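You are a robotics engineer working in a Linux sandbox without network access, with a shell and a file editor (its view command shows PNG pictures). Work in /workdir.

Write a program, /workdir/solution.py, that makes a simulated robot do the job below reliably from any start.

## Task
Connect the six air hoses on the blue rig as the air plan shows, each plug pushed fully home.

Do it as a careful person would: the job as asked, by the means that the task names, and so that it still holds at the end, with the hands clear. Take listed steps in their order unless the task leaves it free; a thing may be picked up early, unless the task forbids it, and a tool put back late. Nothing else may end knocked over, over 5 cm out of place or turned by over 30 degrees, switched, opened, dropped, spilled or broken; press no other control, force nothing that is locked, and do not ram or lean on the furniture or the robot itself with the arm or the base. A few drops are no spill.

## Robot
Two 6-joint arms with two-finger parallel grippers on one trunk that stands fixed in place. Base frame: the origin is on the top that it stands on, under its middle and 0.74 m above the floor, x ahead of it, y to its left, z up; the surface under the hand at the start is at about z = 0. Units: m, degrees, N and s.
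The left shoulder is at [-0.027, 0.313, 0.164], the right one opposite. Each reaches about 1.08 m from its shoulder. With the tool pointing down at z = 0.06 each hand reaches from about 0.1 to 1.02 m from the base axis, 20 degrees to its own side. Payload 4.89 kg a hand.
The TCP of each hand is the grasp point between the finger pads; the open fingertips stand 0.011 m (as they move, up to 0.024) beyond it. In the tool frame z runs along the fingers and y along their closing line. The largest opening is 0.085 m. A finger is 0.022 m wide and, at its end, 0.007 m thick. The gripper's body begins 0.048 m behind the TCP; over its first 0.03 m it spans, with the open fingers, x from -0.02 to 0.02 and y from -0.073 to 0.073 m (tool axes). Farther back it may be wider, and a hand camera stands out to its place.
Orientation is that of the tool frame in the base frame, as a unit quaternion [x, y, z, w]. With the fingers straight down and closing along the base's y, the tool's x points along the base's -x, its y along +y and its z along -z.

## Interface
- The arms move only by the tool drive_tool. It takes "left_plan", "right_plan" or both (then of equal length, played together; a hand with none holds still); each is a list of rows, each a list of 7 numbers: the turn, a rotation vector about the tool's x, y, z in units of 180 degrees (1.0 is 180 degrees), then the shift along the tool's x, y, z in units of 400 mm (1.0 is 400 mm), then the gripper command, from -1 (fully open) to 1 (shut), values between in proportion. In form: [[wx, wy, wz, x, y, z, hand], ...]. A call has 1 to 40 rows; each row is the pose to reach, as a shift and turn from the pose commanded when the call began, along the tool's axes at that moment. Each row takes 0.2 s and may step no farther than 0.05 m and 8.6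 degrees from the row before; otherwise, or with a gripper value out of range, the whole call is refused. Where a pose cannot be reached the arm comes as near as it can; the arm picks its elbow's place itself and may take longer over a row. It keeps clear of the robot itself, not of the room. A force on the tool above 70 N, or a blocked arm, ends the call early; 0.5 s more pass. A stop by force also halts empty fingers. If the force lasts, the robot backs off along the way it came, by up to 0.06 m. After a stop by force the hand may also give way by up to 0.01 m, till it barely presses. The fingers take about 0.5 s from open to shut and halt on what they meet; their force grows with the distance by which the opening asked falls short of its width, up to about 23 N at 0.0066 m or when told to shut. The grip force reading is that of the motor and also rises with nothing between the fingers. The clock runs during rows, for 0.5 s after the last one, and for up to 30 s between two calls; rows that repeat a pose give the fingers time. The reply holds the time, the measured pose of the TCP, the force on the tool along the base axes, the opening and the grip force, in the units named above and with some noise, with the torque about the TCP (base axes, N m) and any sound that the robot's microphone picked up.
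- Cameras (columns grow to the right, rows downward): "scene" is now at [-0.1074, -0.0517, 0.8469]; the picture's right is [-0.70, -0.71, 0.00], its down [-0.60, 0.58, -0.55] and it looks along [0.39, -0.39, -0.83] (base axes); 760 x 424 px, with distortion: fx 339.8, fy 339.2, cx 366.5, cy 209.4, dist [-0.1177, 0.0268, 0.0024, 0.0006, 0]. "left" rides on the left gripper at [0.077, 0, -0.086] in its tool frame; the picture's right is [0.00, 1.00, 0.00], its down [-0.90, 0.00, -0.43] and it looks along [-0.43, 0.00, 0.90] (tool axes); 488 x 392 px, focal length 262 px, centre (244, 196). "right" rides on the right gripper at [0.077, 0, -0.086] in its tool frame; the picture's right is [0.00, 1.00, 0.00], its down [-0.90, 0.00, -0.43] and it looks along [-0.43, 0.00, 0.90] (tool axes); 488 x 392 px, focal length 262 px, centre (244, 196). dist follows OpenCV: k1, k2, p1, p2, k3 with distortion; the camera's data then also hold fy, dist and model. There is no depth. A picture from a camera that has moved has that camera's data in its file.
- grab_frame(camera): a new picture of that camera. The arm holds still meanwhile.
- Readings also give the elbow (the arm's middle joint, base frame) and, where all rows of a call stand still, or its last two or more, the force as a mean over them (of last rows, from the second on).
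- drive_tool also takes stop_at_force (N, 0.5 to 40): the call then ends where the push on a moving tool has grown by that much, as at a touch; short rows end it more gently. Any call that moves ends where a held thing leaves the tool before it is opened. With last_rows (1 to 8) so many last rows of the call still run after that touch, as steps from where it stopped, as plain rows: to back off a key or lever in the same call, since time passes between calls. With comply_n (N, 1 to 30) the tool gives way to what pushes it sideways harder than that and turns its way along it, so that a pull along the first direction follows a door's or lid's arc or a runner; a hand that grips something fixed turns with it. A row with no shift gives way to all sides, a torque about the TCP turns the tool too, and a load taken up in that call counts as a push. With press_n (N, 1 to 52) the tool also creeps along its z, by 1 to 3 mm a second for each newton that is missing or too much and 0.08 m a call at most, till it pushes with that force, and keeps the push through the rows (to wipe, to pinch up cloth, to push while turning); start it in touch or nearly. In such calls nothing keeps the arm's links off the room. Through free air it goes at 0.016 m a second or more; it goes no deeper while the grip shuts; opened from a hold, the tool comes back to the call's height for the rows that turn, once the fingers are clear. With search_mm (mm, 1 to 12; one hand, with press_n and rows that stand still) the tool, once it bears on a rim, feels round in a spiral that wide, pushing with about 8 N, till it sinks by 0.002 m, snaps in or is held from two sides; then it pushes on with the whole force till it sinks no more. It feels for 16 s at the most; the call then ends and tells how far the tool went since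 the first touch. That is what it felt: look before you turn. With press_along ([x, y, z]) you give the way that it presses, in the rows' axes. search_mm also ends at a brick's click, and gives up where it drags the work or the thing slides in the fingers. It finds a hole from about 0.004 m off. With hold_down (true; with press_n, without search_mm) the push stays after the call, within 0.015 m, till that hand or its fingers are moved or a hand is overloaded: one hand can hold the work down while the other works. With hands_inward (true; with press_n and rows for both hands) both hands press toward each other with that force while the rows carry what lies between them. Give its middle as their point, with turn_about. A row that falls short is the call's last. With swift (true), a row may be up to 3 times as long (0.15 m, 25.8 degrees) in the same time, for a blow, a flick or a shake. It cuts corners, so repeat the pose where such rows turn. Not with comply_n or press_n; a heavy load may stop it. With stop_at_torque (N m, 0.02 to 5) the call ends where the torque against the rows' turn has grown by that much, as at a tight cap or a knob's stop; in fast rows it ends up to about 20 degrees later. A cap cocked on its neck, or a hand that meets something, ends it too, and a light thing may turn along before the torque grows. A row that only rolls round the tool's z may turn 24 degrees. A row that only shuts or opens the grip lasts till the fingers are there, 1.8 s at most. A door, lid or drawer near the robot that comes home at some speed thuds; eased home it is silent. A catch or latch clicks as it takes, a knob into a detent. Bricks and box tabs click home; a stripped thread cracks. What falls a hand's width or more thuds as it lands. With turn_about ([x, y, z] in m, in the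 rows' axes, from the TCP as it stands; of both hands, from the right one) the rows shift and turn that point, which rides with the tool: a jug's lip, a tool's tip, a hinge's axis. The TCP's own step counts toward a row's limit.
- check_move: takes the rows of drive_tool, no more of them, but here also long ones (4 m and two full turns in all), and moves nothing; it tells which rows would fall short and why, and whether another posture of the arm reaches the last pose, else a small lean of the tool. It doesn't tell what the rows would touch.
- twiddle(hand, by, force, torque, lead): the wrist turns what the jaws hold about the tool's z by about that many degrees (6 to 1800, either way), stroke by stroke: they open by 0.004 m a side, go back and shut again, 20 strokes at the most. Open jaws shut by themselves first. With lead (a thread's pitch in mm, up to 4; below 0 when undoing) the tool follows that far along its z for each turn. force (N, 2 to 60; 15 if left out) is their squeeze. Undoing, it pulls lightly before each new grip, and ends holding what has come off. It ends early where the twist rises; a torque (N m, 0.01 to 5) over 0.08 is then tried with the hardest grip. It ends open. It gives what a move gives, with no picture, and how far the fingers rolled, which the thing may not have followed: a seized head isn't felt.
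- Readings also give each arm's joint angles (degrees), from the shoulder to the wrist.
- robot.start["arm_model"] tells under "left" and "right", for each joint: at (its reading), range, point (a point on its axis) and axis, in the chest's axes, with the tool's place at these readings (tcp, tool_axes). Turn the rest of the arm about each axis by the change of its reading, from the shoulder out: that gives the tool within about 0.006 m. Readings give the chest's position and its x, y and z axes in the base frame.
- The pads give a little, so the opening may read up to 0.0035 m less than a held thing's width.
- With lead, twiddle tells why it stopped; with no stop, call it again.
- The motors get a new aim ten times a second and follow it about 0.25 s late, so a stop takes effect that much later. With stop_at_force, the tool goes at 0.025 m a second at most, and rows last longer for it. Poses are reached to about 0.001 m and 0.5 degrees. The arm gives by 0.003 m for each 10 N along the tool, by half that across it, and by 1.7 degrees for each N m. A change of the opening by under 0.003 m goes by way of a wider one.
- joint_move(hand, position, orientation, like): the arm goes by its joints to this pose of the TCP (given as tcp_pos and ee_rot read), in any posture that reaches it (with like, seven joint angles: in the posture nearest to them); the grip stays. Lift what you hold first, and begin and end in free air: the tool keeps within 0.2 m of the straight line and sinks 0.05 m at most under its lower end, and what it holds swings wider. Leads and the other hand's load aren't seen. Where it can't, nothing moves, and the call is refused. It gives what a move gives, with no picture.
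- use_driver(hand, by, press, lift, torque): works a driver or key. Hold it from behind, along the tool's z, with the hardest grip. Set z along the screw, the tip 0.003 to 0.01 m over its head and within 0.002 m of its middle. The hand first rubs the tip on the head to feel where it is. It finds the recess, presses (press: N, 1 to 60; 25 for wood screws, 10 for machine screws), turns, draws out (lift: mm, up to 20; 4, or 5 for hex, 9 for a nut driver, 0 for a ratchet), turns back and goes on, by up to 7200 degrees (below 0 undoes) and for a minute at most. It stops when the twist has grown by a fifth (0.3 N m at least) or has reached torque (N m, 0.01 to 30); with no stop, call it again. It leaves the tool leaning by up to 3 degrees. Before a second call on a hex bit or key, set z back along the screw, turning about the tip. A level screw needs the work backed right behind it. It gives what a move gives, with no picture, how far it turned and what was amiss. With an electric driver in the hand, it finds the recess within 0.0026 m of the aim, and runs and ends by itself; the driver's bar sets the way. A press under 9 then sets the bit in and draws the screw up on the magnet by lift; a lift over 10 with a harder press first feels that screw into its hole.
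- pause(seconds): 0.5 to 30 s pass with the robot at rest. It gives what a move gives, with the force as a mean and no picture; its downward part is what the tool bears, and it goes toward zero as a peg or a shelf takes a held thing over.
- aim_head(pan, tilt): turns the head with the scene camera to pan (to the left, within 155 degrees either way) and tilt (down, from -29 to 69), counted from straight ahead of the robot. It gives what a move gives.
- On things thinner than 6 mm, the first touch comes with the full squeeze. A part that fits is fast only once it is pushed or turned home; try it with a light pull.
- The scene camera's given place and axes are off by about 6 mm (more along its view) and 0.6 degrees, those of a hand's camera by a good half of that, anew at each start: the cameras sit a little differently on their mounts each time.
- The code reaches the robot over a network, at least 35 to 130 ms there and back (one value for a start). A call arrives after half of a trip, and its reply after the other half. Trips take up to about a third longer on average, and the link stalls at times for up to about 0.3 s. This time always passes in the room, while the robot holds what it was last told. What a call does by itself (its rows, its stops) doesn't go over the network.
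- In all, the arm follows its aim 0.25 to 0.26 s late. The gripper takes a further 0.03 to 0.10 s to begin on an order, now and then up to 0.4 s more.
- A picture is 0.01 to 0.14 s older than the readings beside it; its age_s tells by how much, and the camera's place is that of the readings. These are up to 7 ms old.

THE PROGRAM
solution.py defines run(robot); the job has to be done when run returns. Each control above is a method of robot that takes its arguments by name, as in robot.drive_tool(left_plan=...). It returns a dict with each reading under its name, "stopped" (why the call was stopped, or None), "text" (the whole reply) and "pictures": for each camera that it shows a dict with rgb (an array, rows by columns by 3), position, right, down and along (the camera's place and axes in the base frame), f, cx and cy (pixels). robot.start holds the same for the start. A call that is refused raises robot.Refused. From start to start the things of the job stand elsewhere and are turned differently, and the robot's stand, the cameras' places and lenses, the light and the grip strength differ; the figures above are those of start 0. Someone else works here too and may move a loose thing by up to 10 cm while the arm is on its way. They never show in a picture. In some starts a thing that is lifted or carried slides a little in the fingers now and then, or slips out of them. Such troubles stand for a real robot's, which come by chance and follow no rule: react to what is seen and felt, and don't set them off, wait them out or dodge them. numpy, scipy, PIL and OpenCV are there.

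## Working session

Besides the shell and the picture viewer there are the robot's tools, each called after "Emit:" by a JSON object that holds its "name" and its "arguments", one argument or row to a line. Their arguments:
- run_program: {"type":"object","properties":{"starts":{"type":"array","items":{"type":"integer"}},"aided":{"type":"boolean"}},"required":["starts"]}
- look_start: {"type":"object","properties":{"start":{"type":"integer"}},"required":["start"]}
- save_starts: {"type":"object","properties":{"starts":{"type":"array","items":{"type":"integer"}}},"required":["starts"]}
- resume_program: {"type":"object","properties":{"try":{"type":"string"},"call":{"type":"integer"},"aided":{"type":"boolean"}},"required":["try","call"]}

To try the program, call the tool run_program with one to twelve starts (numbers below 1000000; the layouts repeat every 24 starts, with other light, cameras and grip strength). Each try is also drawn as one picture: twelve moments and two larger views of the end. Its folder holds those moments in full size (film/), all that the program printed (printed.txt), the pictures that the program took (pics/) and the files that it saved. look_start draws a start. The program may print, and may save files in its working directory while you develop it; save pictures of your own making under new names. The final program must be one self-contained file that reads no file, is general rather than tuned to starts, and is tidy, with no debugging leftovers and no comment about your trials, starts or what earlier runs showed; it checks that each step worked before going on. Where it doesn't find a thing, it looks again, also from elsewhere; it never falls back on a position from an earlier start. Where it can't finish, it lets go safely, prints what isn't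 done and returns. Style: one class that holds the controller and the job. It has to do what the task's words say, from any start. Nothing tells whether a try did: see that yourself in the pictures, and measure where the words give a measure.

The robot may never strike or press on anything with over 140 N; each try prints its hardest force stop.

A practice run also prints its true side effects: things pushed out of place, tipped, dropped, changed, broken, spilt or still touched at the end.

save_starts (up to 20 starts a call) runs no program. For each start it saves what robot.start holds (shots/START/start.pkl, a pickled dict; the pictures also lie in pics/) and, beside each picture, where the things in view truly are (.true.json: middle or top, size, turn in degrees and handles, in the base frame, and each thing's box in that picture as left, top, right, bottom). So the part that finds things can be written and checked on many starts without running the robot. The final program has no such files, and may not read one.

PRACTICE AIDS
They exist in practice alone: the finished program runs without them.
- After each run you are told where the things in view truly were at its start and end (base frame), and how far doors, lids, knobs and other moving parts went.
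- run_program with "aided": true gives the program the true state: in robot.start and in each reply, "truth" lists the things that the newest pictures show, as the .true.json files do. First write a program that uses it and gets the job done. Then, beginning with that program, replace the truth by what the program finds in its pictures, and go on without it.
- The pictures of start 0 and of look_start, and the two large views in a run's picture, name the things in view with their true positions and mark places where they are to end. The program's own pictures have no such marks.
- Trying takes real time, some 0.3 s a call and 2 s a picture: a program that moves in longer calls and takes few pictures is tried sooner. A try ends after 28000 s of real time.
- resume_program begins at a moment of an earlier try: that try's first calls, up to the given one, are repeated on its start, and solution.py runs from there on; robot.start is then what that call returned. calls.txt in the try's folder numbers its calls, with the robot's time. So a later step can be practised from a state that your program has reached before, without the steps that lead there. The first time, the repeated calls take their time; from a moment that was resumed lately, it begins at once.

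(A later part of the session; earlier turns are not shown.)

```bash
cd /workdir; cat src/b_motion.py
```

```text
class HoseJob:
    def __init__(self, robot):
        self.robot, self.state = robot, robot.start
        self.aim = {hand: self.pose(hand) for hand in HANDS}
        self.gap = {hand: FULL_GAP for hand in HANDS}
        self.mount = {camera: np.zeros(6) for camera in HANDS + ("scene",)}
        self.white = {camera: np.ones(3, np.float32) for camera in HANDS + ("scene",)}
        self.rig = None
        self.rig_fit = {}
        self.refused = {hand: [] for hand in HANDS}
        self.parking = {}
        self.seated = {}
        self.hoses = {}
        self.loose = {}
        self.lying = {}
        self.missed = []
        self.mistaken = []
        self.laid = []
        self.handy = {}
        self.outlook = {}
        self.failures = dict.fromkeys(PLAN, 0)
        self.detours = dict.fromkeys(PLAN, 0)
        self.overview = []
        self.working = None
        self.rng = np.random.default_rng(0)

    # ------------------------------------------------------------------ the room

    def pose(self, hand):
        return np.array(self.state[hand + "_tcp_pos"]), Rotation.from_quat(self.state[hand + "_ee_rot"]).as_matrix()

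    def joints(self, hand):
        return inverse(hand, *self.aim[hand])

    def port(self, name, hand=None):
        """Where a port is, as measured with this hand's camera."""
        if hand not in self.rig_fit:
            return self.rig + PORTS[name]
        fit = self.rig_fit[hand]
        return fit[:3] + Rotation.from_rotvec(fit[3:]).apply(PORTS[name])

    def body(self, hand, q=None):
        """An arm as it stands, or at these joint angles, as rows of x, y, z, radius."""
        _, centres, radius = arm_spheres(hand, self.joints(hand) if q is None else q, max(self.gap[hand], PLUG_WIDTH))
        return np.column_stack([centres, radius])

    def feet(self):
        """The feet of the mast and the arms, as rows of x, y, z, radius."""
        return np.vstack([MAST[:2]] + [self.body(hand)[:1] * [1, 1, 0, 1.5] for hand in HANDS])

    def seated_plugs(self, hand):
        """The plugs that are home, as rows of x, y, z, radius."""
        return np.reshape([(*self.port(name, hand) + UP * z, radius) for name in self.seated
                           for z, radius in ((0.007, 0.0075), (0.017, 0.0075), (0.028, 0.0055))], (-1, 4))

    def hose_points(self, but=None):
        """The room that the hoses on the rig may take up, as rows of x, y, z, radius."""
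        sway = np.sin(np.linspace(0, np.pi, 31))
        return np.vstack([MAST[:0]] + [np.column_stack([hose, 0.003 + sway * (0.045 if colour in self.loose else 0.012)])
                                       for colour, hose in self.hoses.items() if colour != but])

    def off_rig(self, points):
        return np.min([box_distance(points - self.rig, box) for box in RIG_BOXES], 0)

    def off_card(self, points):
        x, y, z = np.moveaxis(points - self.rig, -1, 0)
        return 0.91 * box_distance(np.stack([x - 0.45 * z, y, z], -1), (0.128, 1.0, -0.33, 0.33, 0.27))

    def margins(self, hand, q, gap=None, room=0.0, alone=False, but=None):
        """The arm's free distance from each kind of obstacle, in columns.

        With room, further columns ask for that much more, also from the hoses but one.
        Alone, the other arm counts as parked.
        """
        flat = np.reshape(q, (-1, 6))
        out = np.full((len(flat), 16), -1.0)
        valid = np.flatnonzero(np.all((flat >= JOINT_LOW) & (flat <= JOINT_HIGH), -1))
        second = HANDS[hand == "left"]
        other = self.body(second, self.parking.get(second) if alone else None)
        for rows in np.array_split(valid, len(valid) // 400 + 1) if len(valid) else []:
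            part, p, r = arm_spheres(hand, flat[rows], max(self.gap[hand] if gap is None else gap, PLUG_WIDTH))
            rel, moving, outer, links = p - self.rig, part > 0, part > 2, r + np.where(part < 4, 0.012, 0.0)
            squares, inner = np.einsum("...i,...i", p, p), part < 3
            own = squares[:, None, outer] + squares[:, inner, None] - 2 * p[:, inner] @ p[:, outer].transpose(0, 2, 1)
            own = np.sqrt(np.abs(own)) - r[inner, None]
            refused = np.reshape(self.refused[hand] + [np.full(6, 9.0)], (-1, 6))
            table, rig, mast, arm, *rest, hoses = [m.min(-1) for m in (
                (p[..., 2] - links - 0.025 * (part < 4))[:, outer],
                self.off_rig(p[:, outer]) - links[outer],
                off_spheres(p, MAST) - r - np.where(part < 4, 0.03, 0.012),
                off_spheres(p, other) - r - 0.05,
                (np.minimum(0.366 - rel[..., 0], rel[..., 1] + 0.516) - r)[:, moving],
                (box_distance(rel, (-1.5, -0.495, -0.6, -0.12, 0.92)) - r)[:, moving],
                (self.off_card(p) - links)[:, moving],
                own[:, part[inner] < 2].min(1) - r[outer] - 0.035,
                (own[:, part[inner] == 2].min(1) - r[outer] - 0.025)[:, part[outer] > 3],
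                0.2 * distances(flat[rows] * JOINT_WEIGHT, refused * JOINT_WEIGHT) - 0.025,
                off_spheres(p[:, outer], self.seated_plugs(hand)) - links[outer],
                off_spheres(p[:, outer], self.hose_points(but) if room else MAST[:0]) - r[outer])]
            out[rows] = np.column_stack([table, rig, mast, arm, *rest, table - room, rig - room, mast - room / 3,
                                         arm - room / 2, hoses - room])
        return out.reshape(np.shape(q)[:-1] + (16,))

    def clearance(self, hand, q, **options):
        return self.margins(hand, q, **options).min(-1)

    # ------------------------------------------------------------------ moving

    def route(self, start, goal, scale, margins, turns=600):
        """Fine steps from start to goal with no margin below zero, by a tree from each end; None if none is found.

        A margin that is below zero at an end may be as low near that end.
        """
        ends = np.array([start, goal]) * scale
        slack = np.minimum(margins(ends / scale) - 0.002, 0)
        if slack.min() < -0.5:
            return None

        def edge(a, b):
            return np.linspace(a, b, int(np.abs(b - a).max() / 0.035) + 2)

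        def free(steps):
            near = ramp(np.abs(steps[:, None] - ends).max(-1), 0.8, 0.25)
            return (margins(steps / scale) >= (near[..., None] * slack).min(1)).all(-1)

        path = list(ends) if free(edge(*ends)).all() else None
        trees = [[[ends[0]]], [[ends[1]]]]
        for turn in range(0 if path else turns):
            tree, far_tree = trees[turn % 2], trees[1 - turn % 2]
            target = ends[0] + (ends[1] - ends[0]) * self.rng.random() + self.rng.normal(size=len(start)) * (0.2 + turn / 300)
            branch = min(tree, key=lambda nodes: np.linalg.norm(nodes[-1] - target))
            steps = edge(branch[-1], target)[:30]
            last = np.argmin(np.append(free(steps), False)) - 2
            if last < 1:
                continue
            tree.append(branch + [steps[last]])
            far = min(far_tree, key=lambda nodes: np.linalg.norm(nodes[-1] - steps[last]))
            if free(edge(steps[last], far[-1])).all():
                path = (tree[-1] + far[::-1])[::-1 if turn % 2 else 1]
                for _ in range(40):
                    s, t = np.sort(self.rng.uniform(0, len(path) - 1, 2))
                    a, b = [path[int(u)] + u % 1 * (path[int(u) + 1] - path[int(u)]) for u in (s, t)]
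                    if int(s) < int(t) and free(edge(a, b)).all():
                        path = path[:int(s) + 1] + [a, b] + path[int(t) + 1:]
                break
        return path and np.concatenate([edge(a, b)[1:] for a, b in zip(path, path[1:])]) / scale

    def rows(self, hand, points, rots):
        p0, r0 = self.aim[hand]
        grip = np.full(len(points), np.clip(1 - 2 * self.gap[hand] / FULL_GAP, -1, 1))
        turns = Rotation.from_matrix(r0.T @ rots).as_rotvec() / np.pi
        return {hand + "_plan": np.column_stack([turns, (points - p0) @ r0 / 0.4, grip]).tolist()}

    def drive(self, hand, points, rots, **options):
        """Sends tool poses as one call. Returns whether the call ran to its end."""
        self.state = self.robot.drive_tool(**self.rows(hand, points, rots), **options)
        short = re.search(r"out of reach.*?row (\d+)", self.state["text"])
        if short:
            row = min(int(short[1]), len(points) - 1)
            self.refused[hand].append(np.nan_to_num(inverse(hand, points[row], rots[row])))
        whole = not short and not self.state["stopped"]
        self.aim[hand] = (points[-1], rots[-1]) if whole and "press_n" not in options else self.pose(hand)
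        return whole

    def follow(self, hand, points, rots, speed=1.0):
        """Drives through tool poses in even rows, as long as the speed allows."""
        points, rots = np.vstack([self.aim[hand][0], points]), Rotation.from_matrix(np.vstack([[self.aim[hand][1]], rots]))
        spans = np.maximum(np.linalg.norm(np.diff(points, axis=0), axis=1) / 0.04, (rots[:-1].inv() * rots[1:]).magnitude() / 0.14)
        marks = np.append(0, np.cumsum(spans / speed + 1e-9))
        at = np.append(np.linspace(0, marks[-1], int(marks[-1]) + 2)[1:], marks[-1])
        points, rots = make_interp_spline(marks, points, 1)(at), Slerp(marks, rots)(at).as_matrix()
        return all(self.drive(hand, points[k:k + 40], rots[k:k + 40]) for k in range(0, len(at), 40))

    def way_out(self, hand, q, room):
        """Steps that draw the hand back along its fingers till it has this much room, as far as that helps."""
        p, rot = forward(hand, q)
        steps = inverse(hand, p - np.arange(0, 0.13, 0.01)[:, None] * rot[:, 2], rot[None])
        margins = self.margins(hand, steps, room=room)
        useful = (margins[:-1].min(-1) < 0) & (margins[1:] > np.minimum(margins[:-1] - 0.001, 0.002)).all(-1)
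        useful &= np.abs(np.diff(steps, axis=0)).max(-1) < 0.3
        return np.vstack([q, steps[1:np.argmin(np.append(useful, False)) + 1]])

    def go(self, hand, goal, room=0.03):
        """Takes the empty hand to these joint angles on a path that keeps clear of everything."""
        for share in (1, 1, 0.5, 0.2, 0.2):
            leave, arrive = self.way_out(hand, self.joints(hand), room), self.way_out(hand, goal, room)[::-1]
            steps = self.route(leave[-1], arrive[0], JOINT_WEIGHT, lambda q: self.margins(hand, q, room=room * share))
            if steps is None:
                continue
            if self.follow(hand, *forward(hand, np.vstack([leave, steps, arrive]))):
                return
            if self.state["stopped"]:
                raise Failed("the %s arm was stopped: %s" % (hand, self.state["stopped"]))
        raise Failed("no free way for the %s arm" % hand)

    def line(self, hand, p=None, rot=None, gap=None, step=0.03, hold=1, **options):
        """A straight move, or with no pose a change of the opening alone."""
        p0, r0 = self.aim[hand]
        p, rot = p0 if p is None else p, r0 if rot is None else rot
        if gap is not None:
            self.gap[hand] = gap
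        turn = Rotation.from_matrix(r0.T @ rot).as_rotvec()
        count = max(1, int(np.ceil(max(np.linalg.norm(p - p0) / step, np.linalg.norm(turn) / np.radians(6)))))
        t = np.minimum(np.arange(1, count + hold + 1) / count, 1)[:, None]
        return self.drive(hand, p0 + t * (p - p0), r0 @ Rotation.from_rotvec(t * turn).as_matrix(), **options)

    def choose_parking(self):
        """For each arm, a raised posture out of the other one's way."""
        q = np.radians([[pan, lift, elbow, lift + elbow + tilt, swing, 0] for pan in range(-120, 31, 10)
                        for lift, elbow in ((-10, 60), (0, 40), (-20, 60)) for tilt in (0, 45) for swing in (90, 130)])
        for hand in HANDS:
            lane = np.linspace(self.body(HANDS[hand == "left"])[0, :3], self.rig, 8) * LEVEL + UP * 0.45
            part, centres, radius = arm_spheres(hand, q, FULL_GAP)
            away = (distances(centres, lane).min(-1) - radius)[:, part > 2].min(-1)
            merit = np.minimum(away, 0.42) + 5 * np.minimum(self.clearance(hand, q, alone=True), 0.025)
            self.parking[hand] = q[np.argmax(merit - 0.01 * np.abs(q - np.radians([0, -10, 60, 50, 90, 0])).sum(-1))]

    def park(self, hand):
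        if np.abs(self.parking[hand] - self.joints(hand)).max() > 0.05:
            self.go(hand, self.parking[hand])

    # ------------------------------------------------------------------ looking

    def view_of(self, camera, picture):
        u, _, vt = np.linalg.svd(np.array([picture["right"], picture["down"], picture["along"]], float))
        lens = np.array([[picture["f"], 0, picture["cx"] - 0.5], [0, picture.get("fy", picture["f"]), picture["cy"] - 0.5],
                         [0, 0, 1]])
        view = SimpleNamespace(camera=camera, rgb=picture["rgb"], given=(np.array(picture["position"], float), u @ vt),
                               lens=lens, dist=np.array(picture.get("dist", np.zeros(5)), float), maps={})
        self.place(view, self.mount[camera])
        spheres = np.vstack([self.body(hand) for hand in HANDS] + [MAST])
        offset, radius = spheres[:, :3] - view.pos, spheres[:, 3] * 1.15 + 0.001
        distance = np.linalg.norm(offset, axis=1)
        outside = distance > radius + (0.1 if camera == "scene" else 0.012)
        height, width = view.rgb.shape[:2]
        pixels = np.stack(np.meshgrid(np.arange(1.5, width, 4), np.arange(1.5, height, 4)), -1)
        sight = rays(view, pixels)
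        hidden = (sight @ offset[outside].T > np.sqrt(distance[outside] ** 2 - radius[outside] ** 2)).any(-1)
        view.clear = cv2.resize(1 - hidden.astype(np.float32), (width, height))
        if self.rig is not None:
            view.range = cv2.resize(box_range(view.pos - self.rig, sight, RIG_BOXES).astype(np.float32), (width, height))
        return view

    @staticmethod
    def place(view, mount):
        pos, rot = view.given
        view.pos, view.rot = pos + mount[:3] @ rot, Rotation.from_rotvec(mount[3:]).as_matrix() @ rot

    def look(self, camera):
        return self.view_of(camera, self.robot.grab_frame(camera=camera)["pictures"][camera])

    def look_at(self, hand, targets, ranges, elevations, cost=None, room=0.03):
        """Takes a picture of some points from a free vantage: near, unhidden and low in cost(way back, camera axes)."""
        targets = np.atleast_2d(targets)
        azimuth, elevation, roll, distance = np.reshape(
            np.meshgrid(np.arange(0, 360, 20), np.radians(elevations), np.arange(0, 360, 45), ranges), (4, -1))
        back = heading(azimuth) * np.cos(elevation)[:, None] + UP * np.sin(elevation)[:, None]
        eye = targets.mean(0) + back * distance[:, None]
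        axes = frame(-back, heading(azimuth + 90)) @ frame(UP, heading(roll))
        rot = axes @ Rotation.from_rotvec([0, CAMERA_TILT - (0.17 if self.gap[hand] < 0.05 else 0.04), 0]).as_matrix()
        q = inverse(hand, eye - rot @ CAMERA_AT, rot)
        total = 0.2 * np.abs((q - self.joints(hand)) * JOINT_WEIGHT).max(-1) + 4 * (distance - ranges[0])
        total = total + (cost(back, axes) if cost else 0)
        total[~np.all((q >= JOINT_LOW) & (q <= JOINT_HIGH), -1)] = np.inf
        order = np.argsort(total)[:np.isfinite(total).sum()]
        fixed = np.vstack([self.body(HANDS[hand == "left"]), MAST, self.seated_plugs(hand)])
        for k in range(0, len(order), 400):
            free = order[k:k + 400][self.clearance(hand, q[order[k:k + 400]], room=room) > 0.004]
            if len(free) == 0:
                continue
            part, own, radius = arm_spheres(hand, q[free], max(self.gap[hand], PLUG_WIDTH))
            centres = np.concatenate([own, np.tile(fixed[:, :3], (len(free), 1, 1))], 1) - eye[free, None]
            radius, length = np.append(radius, fixed[:, 3]), np.linalg.norm(centres, axis=-1)[:, None]
            sight = targets - eye[free, None]
            along = unit(sight) @ centres.transpose(0, 2, 1)
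            between = (along > 0.03) & (along < np.linalg.norm(sight, axis=-1, keepdims=True))
            hidden = (between & (length ** 2 - along ** 2 < (1.2 * radius) ** 2)).any(-1)
            local = sight @ axes[free]
            hidden |= (np.abs(local[..., :2]) > local[..., 2:] * (0.55, 0.8)).any(-1)
            hidden |= box_range(eye[free, None] - self.rig, unit(sight), BLOCKS) < np.linalg.norm(sight, axis=-1) - 0.005
            self.go(hand, q[free[np.argmin(total[free] + 6 * hidden.mean(-1))]], room)
            return self.look(hand)
        return None

    # ------------------------------------------------------------------ the rig

    def find_rig(self):
        """Finds the blue plate with its white blocks; the head looks round if the first pictures don't show it."""
        x, y = np.mgrid[-0.2:0.95:0.005, -1.1:1.1:0.005]
        grid = np.stack([*np.mgrid[-32:33, -34:35] * 0.005, np.full((65, 69), -1.0)], -1)
        plate = (box_distance(grid, PLATE) < -0.002) & np.all([box_distance(grid, b) > 0.004 for b in RIG_BOXES[1:]], 0)
        layers = [(PLATE[4], plate - 0.7 * (box_distance(grid, PLATE) > 0.003))]
        layers += [(block[4], -1.0 * (box_distance(grid, block) < -0.003)) for block in BLOCKS]
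        views = [self.view_of(camera, picture) for camera, picture in self.state["pictures"].items()]
        score = np.zeros(x.shape)
        for pan in (0, -50, 50, None):
            for view in views:
                rgb = cv2.GaussianBlur(view.rgb.astype(np.float32), (0, 0), 0.7) + 6
                blue = ramp(np.log(rgb[..., 2] / rgb[..., 0]), 0.2, 0.5) * view.clear
                for z, kernel in layers:
                    seen = sample(blue, project(view, np.stack([x, y, 0 * x + z], -1)))
                    score += cv2.filter2D(seen, -1, kernel / plate.sum(), borderType=cv2.BORDER_CONSTANT)
            if score.max() > 0.22:
                self.rig = np.array([x.flat[score.argmax()], y.flat[score.argmax()], 0.0])
                return
            if pan is not None:
                self.state = self.robot.aim_head(pan=pan, tilt=55)
                views = [self.look("scene")]
        raise Failed("the rig was not found")

    def port_scores(self, view, reach):
        """For each port, how well a blue ring fits at each half millimetre round its expected place."""
        rgb = view.rgb.astype(np.float32) + 8
        blue = np.log(rgb[..., 2] / rgb[..., 0])
        radius = np.hypot(*np.mgrid[-24:25, -24:25]) * 0.0005
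        ring = ((radius > 0.0046) & (radius < 0.0078)) - 0.4 * ((radius >= 0.0078) & (radius < 0.0098))
        ring = cv2.GaussianBlur(ring.astype(np.float32), (0, 0), 1.2)
        n = 24 + round(reach / 0.0005)
        grid = np.stack([*np.mgrid[-n:n + 1, -n:n + 1] * 0.0005, np.zeros((2 * n + 1, 2 * n + 1))], -1)
        return {name: cv2.matchTemplate(sample(blue, project(view, self.port(name, view.camera) + grid)), ring,
                                        cv2.TM_CCOEFF_NORMED) for name in PORTS}

    def spot_ports(self, view, reach):
        """The pixel positions of the ports that a picture shows clearly."""
        found = {}
        for name, score in self.port_scores(view, reach).items():
            i, j = np.unravel_index(score.argmax(), score.shape)
            if score[i, j] > 0.8 and 0 < min(i, j) and max(i, j) < len(score) - 1:
                shift = [k - len(score) // 2 + 0.5 * (a - c) / (a - 2 * b + c)
                         for k, (a, b, c) in ((i, score[i - 1:i + 2, j]), (j, score[i, j - 1:j + 2]))]
                found[name] = project(view, self.port(name, view.camera) + np.append(shift, 0) * 0.0005)
        return found

    def calibrate(self, hand):
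        """Measures the rig's pose and the seat of this hand's camera from pictures of the ports."""
        views = []

        def novelty(back, axes):
            likeness = [(axes[..., 0] @ -v.rot[1]) * 0.5 + 2 * back @ -v.rot[2] for v in views]
            return np.max(likeness, 0) if views else -2 * back[:, 2]

        def errors(x):
            self.rig_fit[hand] = x[:6]
            out = [x[2:3] / 0.01, x[3:5] / 0.01, x[6:9] / 0.03, x[9:] / 0.05]
            for view, found in zip(views, spots):
                self.place(view, x[6:])
                out += [project(view, self.port(name, hand)) - pixel for name, pixel in found.items()]
            return np.concatenate(out)

        x = np.r_[self.rig, np.zeros(9)]
        for _ in range(7):
            view = self.look_at(hand, [self.port(name) for name in PORTS], (0.3, 0.37), (50, 65, 85), novelty, 0.06)
            if view is None:
                break
            if not views:
                total = sum(cv2.dilate(s, np.ones((5, 5))) for s in self.port_scores(view, 0.035).values())
                x[:2] += (np.array(np.unravel_index(total.argmax(), total.shape)) - len(total) // 2) * 0.0005
                self.rig_fit[hand] = x[:6]
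            views.append(view)
            spots = [self.spot_ports(v, 0.012) for v in views]
            x = least_squares(errors, x, loss="soft_l1", f_scale=0.3, x_scale="jac").x
            spread = np.median(np.abs(errors(x)))
            self.rig, self.mount[hand] = np.append(x[:2], 0), x[6:]
            if sum(len(found) >= 6 for found in spots) >= 4 and spread < 0.4:
                self.balance(hand, views)
                return views
        self.rig_fit.pop(hand, None)
        self.mount[hand] = np.zeros(6)
        return []

    def balance(self, camera, views):
        """Takes the camera's white from the tops of the blocks."""
        spots = np.array([self.port(name, camera) + (0.003, side, 0) for name in PORTS for side in (-0.014, 0.014)])
        seen = np.vstack([sample(view.rgb * (view.clear[..., None] > 0.9), project(view, spots)) for view in views])
        seen = seen[(seen.max(1) < 245) & (seen.min(1) > 30)].astype(np.float32)
        if len(seen):
            self.white[camera] = np.median(seen / seen[:, 1:2], 0)
```

```bash
cd /workdir; cat src/c_plugs.py
```

```text
    # ------------------------------------------------------------------ finding plugs

    def tint(self, view, colour):
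        """How much each pixel looks like this colour, from 0 to 1."""
        if colour not in view.maps:
            rgb = cv2.GaussianBlur(view.rgb.astype(np.float32), (0, 0), 0.6) / self.white[view.camera]
            hue, saturation, value = cv2.split(cv2.cvtColor(rgb, cv2.COLOR_RGB2HSV))
            sheen = 1.5 / (value + 1) + 0.25 * ramp(np.abs(hue - TINTS["blue"][0]), 40, 20)
            if colour == "black":
                level = cv2.blur(cv2.morphologyEx(cv2.medianBlur(value, 5), cv2.MORPH_CLOSE, np.ones((35, 35))), (25, 25))
                level = np.maximum(level, 0.6 * np.median(value[view.clear > 0.5]))
                like = ramp(value / level, 0.8, 0.5) * ramp(saturation - sheen, 0.13, 0.06)
            elif colour == "blackest":
                darkest = cv2.erode(cv2.medianBlur(value, 5), cv2.getStructuringElement(cv2.MORPH_ELLIPSE, (17, 17)))
                like = self.tint(view, "black") * ramp(value / (darkest + 3), 1.9, 1.3)
            elif colour == "steel":
                like = ramp(saturation - sheen, 0.13, 0.07)
            else:
                off = np.radians(hue - TINTS[colour][0])
                like = ramp(saturation * np.cos(off) / TINTS[colour][1], 0.3, 0.8)
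                like *= ramp(saturation * np.abs(np.sin(off)), *((0.06, 0.025) if colour == "blue" else (0.16, 0.08)))
            view.maps[colour] = like.astype(np.float32)
        return view.maps[colour]

    def sleeve_votes(self, colour, views, points, blind):
        """How well a sleeve-sized blob with brass nearby shows at each point.

        A picture that doesn't see a point counts against it with the share given as blind.
        """
        votes, weights = 0, 0.05
        for view in views:
            pixels = project(view, points)
            seen = visible(view, points)
            if seen.max() < 0.5:
                continue
            scale = view.lens[0, 0] / np.median((points[seen > 0.5] - view.pos) @ view.rot[2])
            core, wide = (cv2.GaussianBlur(self.tint(view, name) * view.clear, (0, 0), scale * size)
                          for name, size in ((colour, 0.0035), (BESIDE[colour], 0.011)))
            reach = 2 * int(scale * 0.02) + 1
            brass = cv2.dilate(cv2.GaussianBlur(self.tint(view, "brass"), (0, 0), scale * 0.002), np.ones((reach, reach)))
            weight = min(scale / 600, 1.5) ** 2
            votes = votes + weight * seen * sample((core - 0.7 * wide) * ramp(brass, -0.2, 0.5), pixels)
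            weights = weights + weight * np.maximum(seen, blind)
        return votes / weights + np.zeros(len(points))

    def plug_scores(self, colour, views, shoulder, along, blind=0.0):
        """How well plugs at these poses fit the pictures, from 0 to 1."""
        sleeve = ((-0.0045, 0.0054), (0, 0.007), (0.0045, 0.0054), (-0.0105, 0), (0.0105, 0))
        spots = np.array([(t, *side) for side in sleeve for t in (-0.020, -0.012, -0.004)]
                         + [(t, 0, 0.0037) for t in (0.011, 0.018, 0.025)]
                         + [(-0.0285, -0.0015, 0.004), (-0.0285, 0.0015, 0.004), (-0.039, 0, 0.003)])
        total, weights = 0, 0.05
        for view in views:
            across = cross(along, unit(shoulder - view.pos))
            axes = np.stack([along, unit(across), cross(along, unit(across))], -2)
            points = shoulder[..., None, :] + spots @ axes
            pixels = project(view, points)
            like = sample(self.tint(view, colour), pixels)
            rows = like[..., :9].reshape(like.shape[:-1] + (3, 3)).mean(-1)
            stray = sample(self.tint(view, BESIDE[colour]), pixels[..., 9:18, :])
            fill = 0.5 * rows.mean(-1) + 0.5 * np.minimum(rows[..., 0], rows[..., 2])
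            brass = sample(self.tint(view, "brass"), pixels[..., 18:20, :]).mean(-1)
            clear = visible(view, points[..., [0, 1, 18, 15, 16, 17], :])
            steel = sample(self.tint(view, "steel"), pixels[..., 15:18, :]) * (1 - 0.7 * stray[..., 6:])
            steel = (0.5 + (steel - 0.5) * clear[..., 3:]).mean(-1)
            score = (fill * (1 - 0.6 * stray[..., :6].mean(-1)) * ramp(brass, -0.25, 0.7) * ramp(steel, -0.7, 0.6)
                     * ramp(like[..., 20], -2, 0.5))
            seen = clear[..., :3].min(-1) * ramp(np.linalg.norm(across, axis=-1), 0, 0.7)
            weight = np.minimum(0.45 / np.linalg.norm(shoulder - view.pos, axis=-1), 1.5) ** 2
            total, weights = total + weight * seen * score, weights + weight * np.maximum(seen, blind)
        return total / weights

    @staticmethod
    def draw_plug(sight, eye, shoulder, along, blur):
        """Which share of each line of sight meets the plug's stem, sleeve, cone and first bit of hose."""
        cosine = sight @ along
        sine = np.sqrt(np.maximum(1 - cosine ** 2, 0.02))
        offset = shoulder - eye
        aside = np.abs(sight @ cross(offset, along)) / sine
        place = (cosine * (sight @ offset) - offset @ along) / sine ** 2
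        shares = []
        for start, end, radius in (STEM, SLEEVE, CONE, STUB):
            cap = np.abs(cosine) * np.sqrt(np.maximum(radius ** 2 - aside ** 2, 0))
            edges = (radius - aside, (place - start) * sine + cap, (end - place) * sine + cap)
            shares.append(np.prod([0.5 + 0.5 * np.tanh(edge / blur) for edge in edges], 0))
        rest = 1.0
        for k in (3, 2, 1, 0) if offset @ along > 0 else (0, 1, 2, 3):
            shares[k], rest = shares[k] * rest, rest * (1 - shares[k])
        return shares

    def fit_plug(self, colour, views, shoulder, along, prior):
        """Refines a plug's pose against the pictures; prior(shoulder, along) gives further errors to keep small."""
        for softness in (2.0, 0.9):
            patches = []
            for view in views:
                scale = view.lens[0, 0] / max((shoulder - view.pos) @ view.rot[2], 0.05)
                ends = np.clip(project(view, shoulder + np.outer([-0.028, 0.008], along)), -999, 999).round().astype(int)
                area = cv2.line(np.zeros(view.clear.shape, np.uint8), *map(tuple, ends.tolist()), 1, int(0.024 * scale) + 2)
                v, u = np.nonzero(area * (view.clear > 0.9) * (view.range > np.linalg.norm(shoulder - view.pos) - 0.03))
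                keep = (u + v) % 2 == 0 if len(u) > 1200 else slice(None)
                u, v = u[keep], v[keep]
                if len(u) < 30:
                    continue
                sight, blur = rays(view, np.stack([u, v], -1)), softness / scale
                weight = 1 - self.draw_plug(sight, view.pos, shoulder + 0.001 * along, along, blur)[0] * (colour == "black")
                for name in [name for name in self.seated if self.seated[name] == colour]:
                    weight *= ramp(sum(self.draw_plug(sight, view.pos, self.port(name, view.camera), -UP, 0.001)), 0.2, 0.02)
                maps = [self.tint(view, name)[v, u] for name in (colour, BESIDE[colour], "brass")]
                patches.append((view.pos, sight, blur, weight, *maps))
            base, axes = shoulder, frame(along, np.roll(along, 1) + 0.3)

            def pose(x):
                return base + x[:3] * 0.001, unit(axes @ [x[3] * 0.03, x[4] * 0.03, 1])

            def errors(x):
                out = [prior(*pose(x)), 0.02 * x]
                for eye, sight, blur, weight, like, stray, brass in patches:
                    _, sleeve, cone, stub = self.draw_plug(sight, eye, *pose(x), blur)
                    if colour == "yellow":
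                        out += [weight * (sleeve + stub + cone - np.maximum(like, brass))]
                    else:
                        excess = (sleeve + stub) * (1 - like) - (1 - sleeve - stub) * stray
                        out += [weight * excess, 0.7 * weight * (cone - brass)]
                return np.concatenate(out)

            shoulder, along = pose(least_squares(errors, np.zeros(5), max_nfev=12, xtol=1e-2, ftol=1e-3).x)
        return shoulder, along

    @staticmethod
    def lying_prior(lying):
        return lambda shoulder, along: (shoulder[2] + along[2] * np.array([0, -0.024]) - 0.007) / (0.002 if lying else 1.0)

    def find_plugs(self, colour, views, centre, size, lying, count=6):
        """The plugs of one colour that the pictures show in a box, best first."""
        step = max(0.003, np.sqrt(size[0] * size[1]) / (110 if lying else 55))
        axes = [c + np.arange(-s, s + 1e-6, step) for c, s in zip(centre, size)]
        points = np.stack(np.meshgrid(*axes), -1).reshape(-1, 3)
        seated = self.seated_plugs(views[-1].camera)
        points = points[np.minimum(np.minimum(self.off_rig(points), points[:, 2]), off_spheres(points, seated)) > 0.003]
        blind = 0.0 if lying else 0.5
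        votes = self.sleeve_votes(colour, views, points, blind)
        if lying:
            ways = heading(np.arange(0, 360, 10))
        else:
            height = np.linspace(-0.998, 0.6, 350)
            ways = heading(137.508 * np.arange(350)) * np.sqrt(1 - height[:, None] ** 2) + UP * height[:, None]
        shifts = np.array([0.006, 0.009, 0.012, 0.015, 0.018])[:, None, None]
        guesses = []
        for _ in range(3 * count):
            if votes.max() < 0.12:
                break
            middle = points[votes.argmax()]
            votes[np.linalg.norm(points - middle, axis=1) < 0.011] = 0
            shoulders, alongs = np.broadcast_arrays(middle + shifts * ways, ways)
            scores = self.plug_scores(colour, views, shoulders, alongs, blind)
            k = np.unravel_index(scores.argmax(), scores.shape)
            guesses.append((scores[k], shoulders[k], alongs[k]))

        plugs = []
        for score, shoulder, along in sorted(guesses, key=lambda guess: -guess[0])[:count]:
            if score > 0.15:
                shoulder, along = self.fit_plug(colour, views, shoulder, along, self.lying_prior(lying))
                score = float(self.plug_scores(colour, views, shoulder, along, blind))
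                plugs.append(plug_at(colour, *laid_flat(shoulder, along, 0.0025), score))
        plugs.sort(key=lambda plug: -plug.score)
        return [plug for k, plug in enumerate(plugs) if plug.score > 0.3 and off_spheres(plug.middle, seated) > 0.002
                and all(np.linalg.norm(plug.middle - other.middle) > 0.011 for other in plugs[:k])]

    def hose_evidence(self, colour, views, points, ways):
        """How well a thin line of this colour shows at these points and runs these ways, from 0 to 1."""
        total, weights = 0, 0.05
        for view in views:
            across = 0.008 * unit(cross(ways, points - view.pos))
            middle, left, right = sample(self.tint(view, colour), project(view, [points, points + across, points - across]))
            weight = visible(view, points) * np.minimum(0.45 / np.linalg.norm(points - view.pos, axis=-1), 1.2) ** 2
            total, weights = total + weight * np.sqrt(np.maximum(middle - 0.5 * (left + right), 0)), weights + weight
        return (total / weights) ** 2

    def trace(self, plug, twin, views):
        """Follows a hose through the pictures from one of its plugs, toward the other if that is known."""
        count = 39
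        step = HOSE_LENGTH / count
        bends = np.array([(0, 0, 1)] + [UP + np.tan(bend) * way for bend, number in ((0.12, 4), (0.26, 8), (0.45, 12))
                                        for way in heading(np.arange(number) * 360 / number)])
        views = sorted(views, key=lambda view: -visible(view, plug.shoulder - np.outer([0, 0.08, 0.16], plug.along)).sum()
                       / np.linalg.norm(view.pos - plug.shoulder))[:3]
        lines, ways, scores = (plug.shoulder + CONE[0] * plug.along)[None, None], -plug.along[None], np.zeros(1)
        for k in range(count):
            ways = unit(bends) @ frame(ways, UP + [1e-3, 0, 0]).transpose(0, 2, 1)
            points = lines[:, -1:] + step * ways
            points[..., 2] = np.maximum(points[..., 2], HOSE_WIDTH / 2)
            ways = unit(points - lines[:, -1:])
            scores = scores[:, None] + self.hose_evidence(plug.colour, views, points, ways)
            scores -= (bends[:, :2] ** 2).sum(-1) + 0.12 * ramp(points[..., 2], 0.003, 0.012)
            if twin is not None:
                rest = np.linalg.norm(points - twin.shoulder - CONE[0] * twin.along, axis=-1)
                scores -= 20 * np.maximum(rest - (count - k) * step, 0)
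            order = np.argsort(-scores, None)[:2500]
            cells = np.hstack([points.reshape(-1, 3)[order] // 0.003, ways.reshape(-1, 3)[order] // 0.25]) @ 31.0 ** np.arange(6)
            keep = np.unravel_index(order[np.sort(np.unique(cells, return_index=True)[1])[:400]], scores.shape)
            lines, ways, scores = np.hstack([lines[keep[0]], points[keep][:, None]]), ways[keep], scores[keep]
        return lines[0]
```

```bash
cd /workdir; cat src/d_plan.py
```

```text
    # ------------------------------------------------------------------ choosing a grasp

    def arches(self, but=None):
        """The hoses on the rig but one, as rows of x, y, z and how much it matters to push them."""
        stiffness = 1 + np.linspace(-1, 1, 31) ** 4
        return [np.column_stack([hose, stiffness * (3 if colour in self.loose else 1)])
                for colour, hose in self.hoses.items() if colour != but]

    def strewn(self, plug):
        """The loose hoses round something that is to be gripped, in the form of arches."""
        points = np.vstack([np.zeros((0, 3))] + [hose.outline[::2] for hose in self.lying.values()])
        aside = np.linalg.norm(cross(points - plug.middle, plug.along), axis=1)
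        distance = np.linalg.norm(points - plug.middle, axis=1)
        points = points[(distance < 0.18) & ((aside > 0.005) | (distance > 0.045))]
        return [np.column_stack([points, np.full(len(points), 3)])] if len(points) else []

    @staticmethod
    def brushing(hand, q, hoses):
        """For rows of joint angles, a cost for how deeply the hand would push into these hoses."""
        part, centres, radius = arm_spheres(hand, q, GRASP_GAP)
        centres, reach = centres[..., part > 2, :], np.float32(radius[part > 2, None] + 0.007)
        depths = [(reach - distances(centres, hose[:, :3])).max((-2, -3)) * hose[:, 3] for hose in hoses]
        return 30 * sum(depth.max(-1, initial=0) for depth in depths)

    def pose_costs(self, hand, points, rots, hoses=()):
        """For rows of poses that the hand passes through: how tight they are; infinite where one isn't possible."""
        q = inverse(hand, points, rots)
        fingertips = points[..., 2] + finger_reach(GRASP_GAP) * rots[..., 2, 2] - 0.012 * np.abs(rots[..., 2, 1])
        usable = ((q >= JOINT_LOW) & (q <= JOINT_HIGH)).all((-1, -2)) & (np.abs(np.diff(q, axis=-2)).max((-1, -2)) < 1)
        usable &= ((fingertips > 0) & (rots[..., 2, 2] < 0.1)).all(-1)
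        q, out = q[usable], np.full(usable.shape, np.inf)
        if not usable.any():
            return out
        margins = self.margins(hand, q, gap=GRASP_GAP, alone=True).min(-2)
        cost = 0.5 * ramp(margins[..., 2:9].min(-1), 0.025, 0) + 0.5 * ramp(np.abs(np.sin(q[..., 4])).min(-1), 0.55, 0.3)
        cost += 0.5 * ramp(np.minimum(q - JOINT_LOW, JOINT_HIGH - q).min((-1, -2)), 0.15, 0)
        free = margins.min(-1) >= 0
        cost[free] += self.brushing(hand, q[free], hoses)
        out[usable] = np.where(free, cost, np.inf)
        return out

    def grasp_costs(self, hand, shoulders, frames, at, axes, hoses=()):
        """The cost of going in to grip plugs that have these frames."""
        way_in = at - np.outer([0, 0.035, LEAD_IN], axes[:, 2])
        return self.pose_costs(hand, shoulders[..., None, :] + way_in @ np.swapaxes(frames, -1, -2),
                               (frames @ axes)[..., None, :, :], hoses)

    def ground(self, points):
        """The height of the rig or the table under these points."""
        return np.max([box[4] * (box_distance((points - self.rig) * LEVEL - UP, box) < 0) for box in RIG_BOXES], 0)

    def stand_cost(self, colour, port, offsets):
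        """How bad it is to stand the tip of a hose's second plug so far from the port of its first."""
        home = self.port(port)
        spots = (home + offsets) * LEVEL
        edge = np.min([box_distance(spots - self.rig - UP, block) for block in BLOCKS], 0)
        wall = np.minimum(edge, box_distance(spots - self.rig - UP, SOLENOIDS))
        fixed = np.minimum(off_spheres(spots, self.feet()), self.off_card(spots))
        holes = distances(spots, np.array([self.port(name) for name in PORTS if name != port]) * LEVEL).min(-1)
        hoses = np.vstack([[(9, 9, 0)]] + [hose for name, hose in self.hoses.items() if name != colour]) * LEVEL
        cost = 4 * np.where(edge < 0, ramp(edge, -0.018, -0.002), ramp(wall, 0.024, 0.004)) ** 2
        cost += 4 * ramp(fixed, 0.035, 0.005) + ramp(holes, 0.024, 0.008) ** 2
        cost += 2 * ramp(np.linalg.norm(offsets * LEVEL, axis=-1), 0.022, 0.012) + 0.5 * (self.ground(spots) > home[2] + 0.005)
        return cost + 4 * ramp(distances(spots, hoses).min(-1), 0.05, 0.01) ** 2

    def stand_for(self, colour, port, hanging):
        """The best place to stand the second plug, given where its tip hangs from the first: cost and offset."""
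        offsets = (heading(np.arange(0, 360, 10)) * np.arange(0.022, 0.063, 0.004)[:, None, None]).reshape(-1, 3)
        cost = self.stand_cost(colour, port, offsets) + 4 * (1 - unit(hanging) @ unit(offsets).T)
        cost = cost + 10 * distances(hanging, offsets)
        offsets[:, 2] = self.ground(self.port(port) + offsets) - PORTS[port][2]
        return cost.min(-1), offsets[cost.argmin(-1)]

    def standing(self, colour, port, stand):
        """The second plug of a hose as it will stand so far from the port of the first."""
        along, tip = -unit(UP + 0.3 * unit(stand * LEVEL)), (self.port(port) + stand) * LEVEL
        return plug_at(colour, tip + self.ground(tip) * UP - STEM[1] * along, along)

    def second_cost(self, colour, port, stand):
        """What it will cost to fit a hose's second plug from where it is to stand."""
        key = (port, len(self.seated), *np.round(stand / 0.012))
        if key not in self.outlook:
            then = copy(self)
            then.seated, then.hoses, then.loose, then.lying = {**self.seated, port: colour}, dict(self.hoses), {}, {}
            then.note_loose(self.standing(colour, port, stand))
            options = [option for hand in self.rig_fit for option in then.fittings(hand, then.loose[colour], twin_port(port))]
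            self.outlook[key] = min([option.cost for option in options] + [5])
        return self.outlook[key]

    def fittings(self, hand, plug, port, twin_side=0, stand=None):
        """Ways to take a plug and push it into a port; with a stand, to take it by its hose and stand it up there."""
        first, fit = twin_port(port) not in self.seated, stand is None
        base = self.port(twin_port(port), hand)
        home = self.port(port, hand) if fit else base + stand + (STEM[1] - 0.002) * UP
        before = self.arches() + self.strewn(plug)
        after = self.arches(plug.colour) + ([] if first else [np.column_stack([hose_curve(base, home), np.ones(31)])])
        frames = frame(plug.along, UP + [1e-3, 0, 0]) @ frame(UP, heading(np.arange(0, 360, 15)))
        azimuths = np.radians(np.arange(0, 360, 10))
        upright, stands = plug_frame(azimuths, 0.0), np.tile(np.zeros(3) if fit else stand, (len(azimuths), 1))
        if first:
            extra, stands = self.stand_for(plug.colour, port, 0.036 * heading(np.degrees(azimuths) - twin_side * 100))
        else:
            turn = wrap(azimuths - np.arctan2(frames[:, 1, 0], frames[:, 0, 0])[:, None])
            extra = 0.15 * turn ** 2 + 0.4 * np.abs(frames[:, 2, 0, None])
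        found = []
        for (lean, face), depth in product(GRIPS, (0.009, 0.005) if plug.middle[2] > 0.03 else (0.006,)):
            at, axes = grip_pose(lean, face, depth)
            at = at + (0 if fit else CONE[0] * UP)
            take = self.grasp_costs(hand, plug.shoulder, frames, at, axes, before)
            if np.isinf(take).all():
                continue
            way = at - np.array([LEAD_IN * axes[:, 2], 0.03 * axes[:, 2], 0.001 * UP, 0.04 * UP, (0.08 if fit else 0.05) * UP])
            put = self.pose_costs(hand, home + way @ upright.transpose(0, 2, 1), (upright @ axes)[:, None], after)
            travel = np.abs(inverse(hand, plug.shoulder + frames @ at, frames @ axes)[:, None]
                            - inverse(hand, home + upright @ at, upright @ axes)).max(-1)
            cost = take[:, None] + put + extra + np.nan_to_num(travel) ** 2 * (0.01 if first else 0.05)
            cost += 0.003 * abs(lean - 45) + 0.3 * (depth < 0.006)
            if first and face < 0:
                cost += np.where(stands[:, 2] > -0.01, 1.0, 0.3) + 0.01 * (40 - lean)
            for i, k in zip(*np.unravel_index(np.argsort(cost, None)[:2], cost.shape)):
                if np.isfinite(cost[i, k]):
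                    rises = [0.12] if first else [0.07] if fit else [0.03, 0]
                    found.append(SimpleNamespace(
                        cost=cost[i, k], hand=hand, plug=plug, frame=frames[i], at=at, axes=axes, first=first,
                        width=PLUG_WIDTH if fit else HOSE_WIDTH, port=port if fit else None, stand=stands[k],
                        twin_side=twin_side, arrival=np.array([(*home + rise * UP, azimuths[k], 0) for rise in rises])))
        return found

    def restands(self, hands, plug, port):
        """Ways to take the free plug of a half connected hose by the hose and stand it where it is easy to grip."""
        seat, options = twin_port(port), []
        costs, stands = self.stand_for(plug.colour, seat, 0.036 * heading(np.arange(0, 360, 45)))
        costs += [self.second_cost(plug.colour, seat, stand) if cost < 3 else 9 for cost, stand in zip(costs, stands)]
        costs += 5 * np.linalg.norm((self.port(seat) + stands - plug.middle) * LEVEL, axis=1)
        for k, hand in product(np.argsort(costs)[:2], hands):
            for option in self.fittings(hand, plug, port, stand=stands[k]):
                option.cost += costs[k]
                options.append(option)
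        return options

    def clutter(self, plug, views):
        """How much of other hoses and plugs shows where the fingers would come down."""
        axes = frame(plug.along, UP + [1e-3, 0, 0])
        beside = np.array([plug.shoulder + axes @ (-0.003, y, z) for y in (-0.02, -0.016, -0.012, 0.012, 0.016, 0.02)
                           for z in np.arange(-0.030, 0.001, 0.003)])
        shares = [np.max([sample(self.tint(view, colour), project(view, beside)) for colour in PLAN], 0).mean()
                  for view in views if visible(view, beside).mean() > 0.9]
        return min(shares, default=0.05)

    def ranked(self, options, views):
        """Options by their cost, with that of doubtful, crowded or formerly missed plugs and of a change of hands."""
        crowding = {id(option.plug): option.plug for option in options if option.first}
        crowding = {key: self.clutter(plug, views) for key, plug in crowding.items()}
        for option in options:
            plug = option.plug
            misses = sum(np.linalg.norm(place - plug.middle) < 0.012 and way @ option.frame[:, 0] > 0.8
                         for place, way in self.missed)
            option.cost += 1 - plug.score + 8 * crowding.get(id(plug), 0) + 1.2 * misses + 0.15 * (option.hand != self.working)
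        return sorted(options, key=lambda option: option.cost)

    def handy_places(self, colour):
        """Poses of a plug on the table, with the share of the poses round each that a fitting hand can take."""
        grid = np.stack(np.meshgrid(np.arange(-0.30, 0.31, 0.035), np.arange(-0.49, 0.62, 0.035), np.arange(0, 360, 20),
                                    indexing="ij"), -1)
        shoulders, frames = self.rig + grid * LEVEL + SLEEVE[2] * UP, frame(heading(grid[..., 2]), UP)
        costs = {}
        for hand in self.rig_fit:
            if hand not in self.handy:
                good = np.linalg.norm(shoulders - self.body(hand)[0, :3], axis=-1) < 0.7
                good[good] = self.grasp_costs(hand, shoulders[good], frames[good], *grip_pose(55, 1, 0.006)) < 0.3
                self.handy[hand] = good * uniform_filter(good * 1.0, 3, mode=("constant", "constant", "wrap"))
            best = np.unravel_index(self.handy[hand].argmax(), grid.shape[:-1])
            then = copy(self)
            then.lying, plug = {}, plug_at(colour, shoulders[best], frames[best][:, 2])
            options = [option for port in PLAN[colour] for side in (-1, 1) for option in then.fittings(hand, plug, port, side)]
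            costs[hand] = min([option.cost for option in self.with_outlook(options)] + [9])
        share = np.max([self.handy[hand] * ramp(cost - min(costs.values()), 2, 0) for hand, cost in costs.items()], 0)
        return shoulders[share > 0], grid[share > 0][:, 2], share[share > 0], min(costs.values())

    def holds_on(self, hand, hose):
        """Ways to pick a hose up, by a plug or anywhere along its length."""
        spots = [(plug, PLUG_WIDTH) for plug in hose.plugs]
        for point, way, seen in zip(hose.line[2:-2:2], hose.ways[2:-2:2], hose.seen[2:-2:2]):
            if point[2] < 0.009:
                point, way = point * LEVEL + HOSE_WIDTH / 2 * UP, unit(way * LEVEL)
            spots += [(plug_at(hose.plugs[0].colour, point + 0.012 * along, along, 0.8 * seen), HOSE_WIDTH)
                      for along in (way, -way) if seen > 0.4]
        found = []
        for plug, width in spots:
            frames = frame(plug.along, UP + [1e-3, 0, 0]) @ frame(UP, heading(np.arange(-45, 46, 15)))
            hoses = self.arches() + self.strewn(plug)
            beside = plug.middle + np.array([(0, y, z) for y in (-0.021, 0, 0.021) for z in (-0.012, 0.012)]) @ frames[3].T
            floor = self.ground(beside).max()
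            depth = min(plug.middle[2] - floor - 0.0008, 0.02) if plug.middle[2] > floor + 0.0025 else 0.005
            for lean, face in ((0, 1), (25, 1), (25, -1), (48, 1)):
                at, axes = grip_pose(lean, face, depth)
                cost = self.grasp_costs(hand, plug.shoulder, frames, at, axes, hoses) - frames[:, 2, 0] + 1
                if np.isfinite(cost.min()):
                    found.append(SimpleNamespace(cost=cost.min(), hand=hand, plug=plug, frame=frames[cost.argmin()], at=at,
                                                 axes=axes, first=True, width=width, depth=depth, port=None))
        return found

    def removals(self, hands, hose, views):
        """Ways to pick a hose up anywhere and lay it down on a free and handy part of the table."""
        colour, along = hose.plugs[0].colour, unit(sum(plug.along * plug.score for plug in hose.plugs) * LEVEL)
        origin = np.mean([plug.shoulder for plug in hose.plugs], 0) * LEVEL
        places, azimuths, share, fitting = self.handy_places(colour)
        outline = np.array([(x, y, 0) for x in np.arange(-0.19, 0.04, 0.025) for y in (-0.028, 0.028)])
        outline = places[:, None] + outline @ frame(UP, heading(azimuths)).transpose(0, 2, 1)
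        taken = np.reshape([(*point, 0.005) for name, other in self.lying.items() if name != colour
                            for point in other.outline], (-1, 4))
        x, y, _ = np.moveaxis(outline - self.rig, -1, 0)
        free = np.min([self.off_rig(outline * LEVEL), self.off_card(outline), off_spheres(outline, self.feet()),
                       off_spheres(outline, taken), 0.36 - np.abs(x), y + 0.51], (0, 2))
        turns = wrap(np.radians(azimuths) - np.arctan2(along[1], along[0]))
        costs = 4 * (1 - share) + 2 * ramp(free, 0.06, 0) + np.linalg.norm(places - origin, axis=1) + 0.1 * np.abs(turns)
        costs += sum(np.linalg.norm(places - place, axis=1) < 0.06 for place in self.laid)
        best = [k for k in np.argsort(costs) if free[k] > 0.005][:150]

        spin, arc = frame(UP, heading(np.degrees(turns[best]))), np.linspace(np.pi / 2, 0, 7)[:, None]
        options = []
        for option in self.ranked([option for hand in hands for option in self.holds_on(hand, hose)], views)[:14] if best else []:
            plug = option.plug
            end = places[best] * LEVEL + spin @ (plug.shoulder * LEVEL - origin) + max(option.width / 2, option.depth) * UP
            trail = spin @ ((origin - 0.06 * along - plug.shoulder) * LEVEL)
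            states = np.zeros((len(best), len(arc), 5))
            states[..., :3] = end[:, None] + 1.6 * (1 - np.cos(arc)) * trail[:, None] + (0.002 + 0.2 * np.sin(arc)) * UP
            states[..., 3], states[..., 4] = (np.arctan2(plug.along[1], plug.along[0]) + turns[best])[:, None], np.pi / 2
            total = costs[best] + self.pose_costs(option.hand, *self.tool_at(option, states), self.arches())
            k = total.argmin()
            if np.isfinite(total[k]):
                option.cost, option.arrival = option.cost + 0.3 * total[k] + fitting, states[k]
                option.place = plug_at(colour, places[best[k]], heading(azimuths[best[k]]))
                options.append(option)
        return sorted(options, key=lambda option: option.cost)

    def with_outlook(self, options):
        """The best ways to fit a first plug, with the cost of fitting the second one afterwards added."""
        options = sorted(options, key=lambda option: option.cost)
        kinds = [(option.port, option.twin_side, option.hand) for option in options]
        options = [option for k, option in enumerate(options)
                   if kinds[:k].count(kinds[k]) < 3 and option.cost < options[0].cost + 2]
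        for option in options:
            option.cost += 0.6 * self.second_cost(option.plug.colour, option.port, option.stand)
        return sorted(options, key=lambda option: option.cost)

    def choose(self, hands, colour, views):
        """The best way to go on with a hose: fit a plug, or else bring the hose to where one can be fitted."""
        ports = [name for name in PLAN[colour] if name not in self.seated]
        plugs = self.lying[colour].plugs if len(ports) == 2 else [self.loose[colour]]
        options = []
        for plug in plugs:
            side = np.sign(sum(other.middle - plug.middle for other in plugs) @ cross(plug.along, UP)) or 1
            options += [option for hand in hands for port in ports for option in self.fittings(hand, plug, port, side)]
        options = self.ranked(options, views)
        options = (self.with_outlook(options) if len(ports) == 2 else options)[:8]
        limit = 1.5 if len(ports) == 2 else 3
        easy = next((option for option in options if option.cost < limit and self.plan_carry(option)), None)
        if easy:
            return easy
        if len(ports) == 2:
            detours = self.removals(hands, self.lying[colour], views)
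        else:
            detours = self.ranked(self.restands(hands, plugs[0], ports[0]), views)
        for option in detours:
            option.cost += self.detours[colour]
        rest = [option for option in options if option.cost >= limit] + detours[:8]
        return next((option for option in sorted(rest, key=lambda option: option.cost) if self.plan_carry(option)), None)

    # ------------------------------------------------------------------ carrying a plug

    @staticmethod
    def tool_at(option, state):
        """The tool's pose that holds the plug's shoulder at x, y, z with this azimuth and pitch."""
        axes = plug_frame(state[..., 3], state[..., 4])
        return state[..., :3] + axes @ option.at, axes @ option.axes

    def carry_margins(self, option, q, room):
        """The margins of the arm, of the held plug and of the hose that hangs from it."""
        hand, colour = option.hand, option.plug.colour
        p, rot = forward(hand, q)
        axes = rot @ option.axes.T
        shoulder, along = p - axes @ option.at, axes[..., 2]
        load = shoulder[:, None] + along[:, None] * np.array([-0.01, 0.012, 0.028])[:, None]
        if option.first:
            drop = 0.08 + 0.18 * ramp(along[:, 2], -0.97, -0.5)
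            load = np.concatenate([load, shoulder[:, None] - UP * drop[:, None, None] * np.linspace(0.3, 1, 4)[:, None]], 1)
            width, slack, lowest = 0.025, 0.1 * (0.2 - rot[:, 2, 2]), 0.35
        else:
            width, lowest = 0.008, -0.75
            slack = 0.215 - np.linalg.norm(shoulder - self.hoses[colour][0] - CONE[0] * UP, axis=1)
        fixed = np.vstack([self.seated_plugs(hand), MAST, self.body(hand)[:4], self.body(HANDS[hand == "left"])[:4]])
        solid = np.min([self.off_rig(load), self.off_card(load), load[..., 2], off_spheres(load, fixed)], 0)
        soft = off_spheres(load, self.hose_points(colour)) if room else solid
        return np.column_stack([self.margins(hand, q, gap=PLUG_WIDTH, room=room, alone=True, but=colour), solid.min(-1) - width,
                                soft.min(-1) - width, slack, 0.1 * (max(lowest, option.plug.along[2] + 0.1) - along[:, 2])])

    def plan_carry(self, option):
        """Finds the way from the plug's place to where it is to go, and says whether there is one."""
        hand, plug = option.hand, option.plug
        p, rot = plug.shoulder + option.frame @ option.at, option.frame @ option.axes
        outward = unit((p - self.body(hand)[0, :3]) * LEVEL)
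        if option.first:
            lifts = [rise * UP + out * outward for rise in (0.3, 0.21, 0.12, 0.04) for out in (0, 0.07)]
        else:
            clear = max(BLOCKS[0][4] + STEM[1] - plug.shoulder[2], 0)
            lifts = np.outer([clear + 0.014, clear + 0.005, 0.01], UP)
        for shift in lifts:
            lift = inverse(hand, p + np.linspace(0.008 * UP, shift, 20), rot[None])
            if self.clearance(hand, lift, gap=PLUG_WIDTH, alone=True).min() > -0.002 and np.abs(np.diff(lift, axis=0)).max() < 0.5:
                break
        else:
            return False
        goal = inverse(hand, *self.tool_at(option, option.arrival[0]))
        for room in (0.012, 0.002, 0.0):
            steps = self.route(lift[-1], goal, JOINT_WEIGHT, lambda q: self.carry_margins(option, q, room), 250)
            if steps is not None:
                option.path = np.vstack([lift, steps])
                return True
        return False
```

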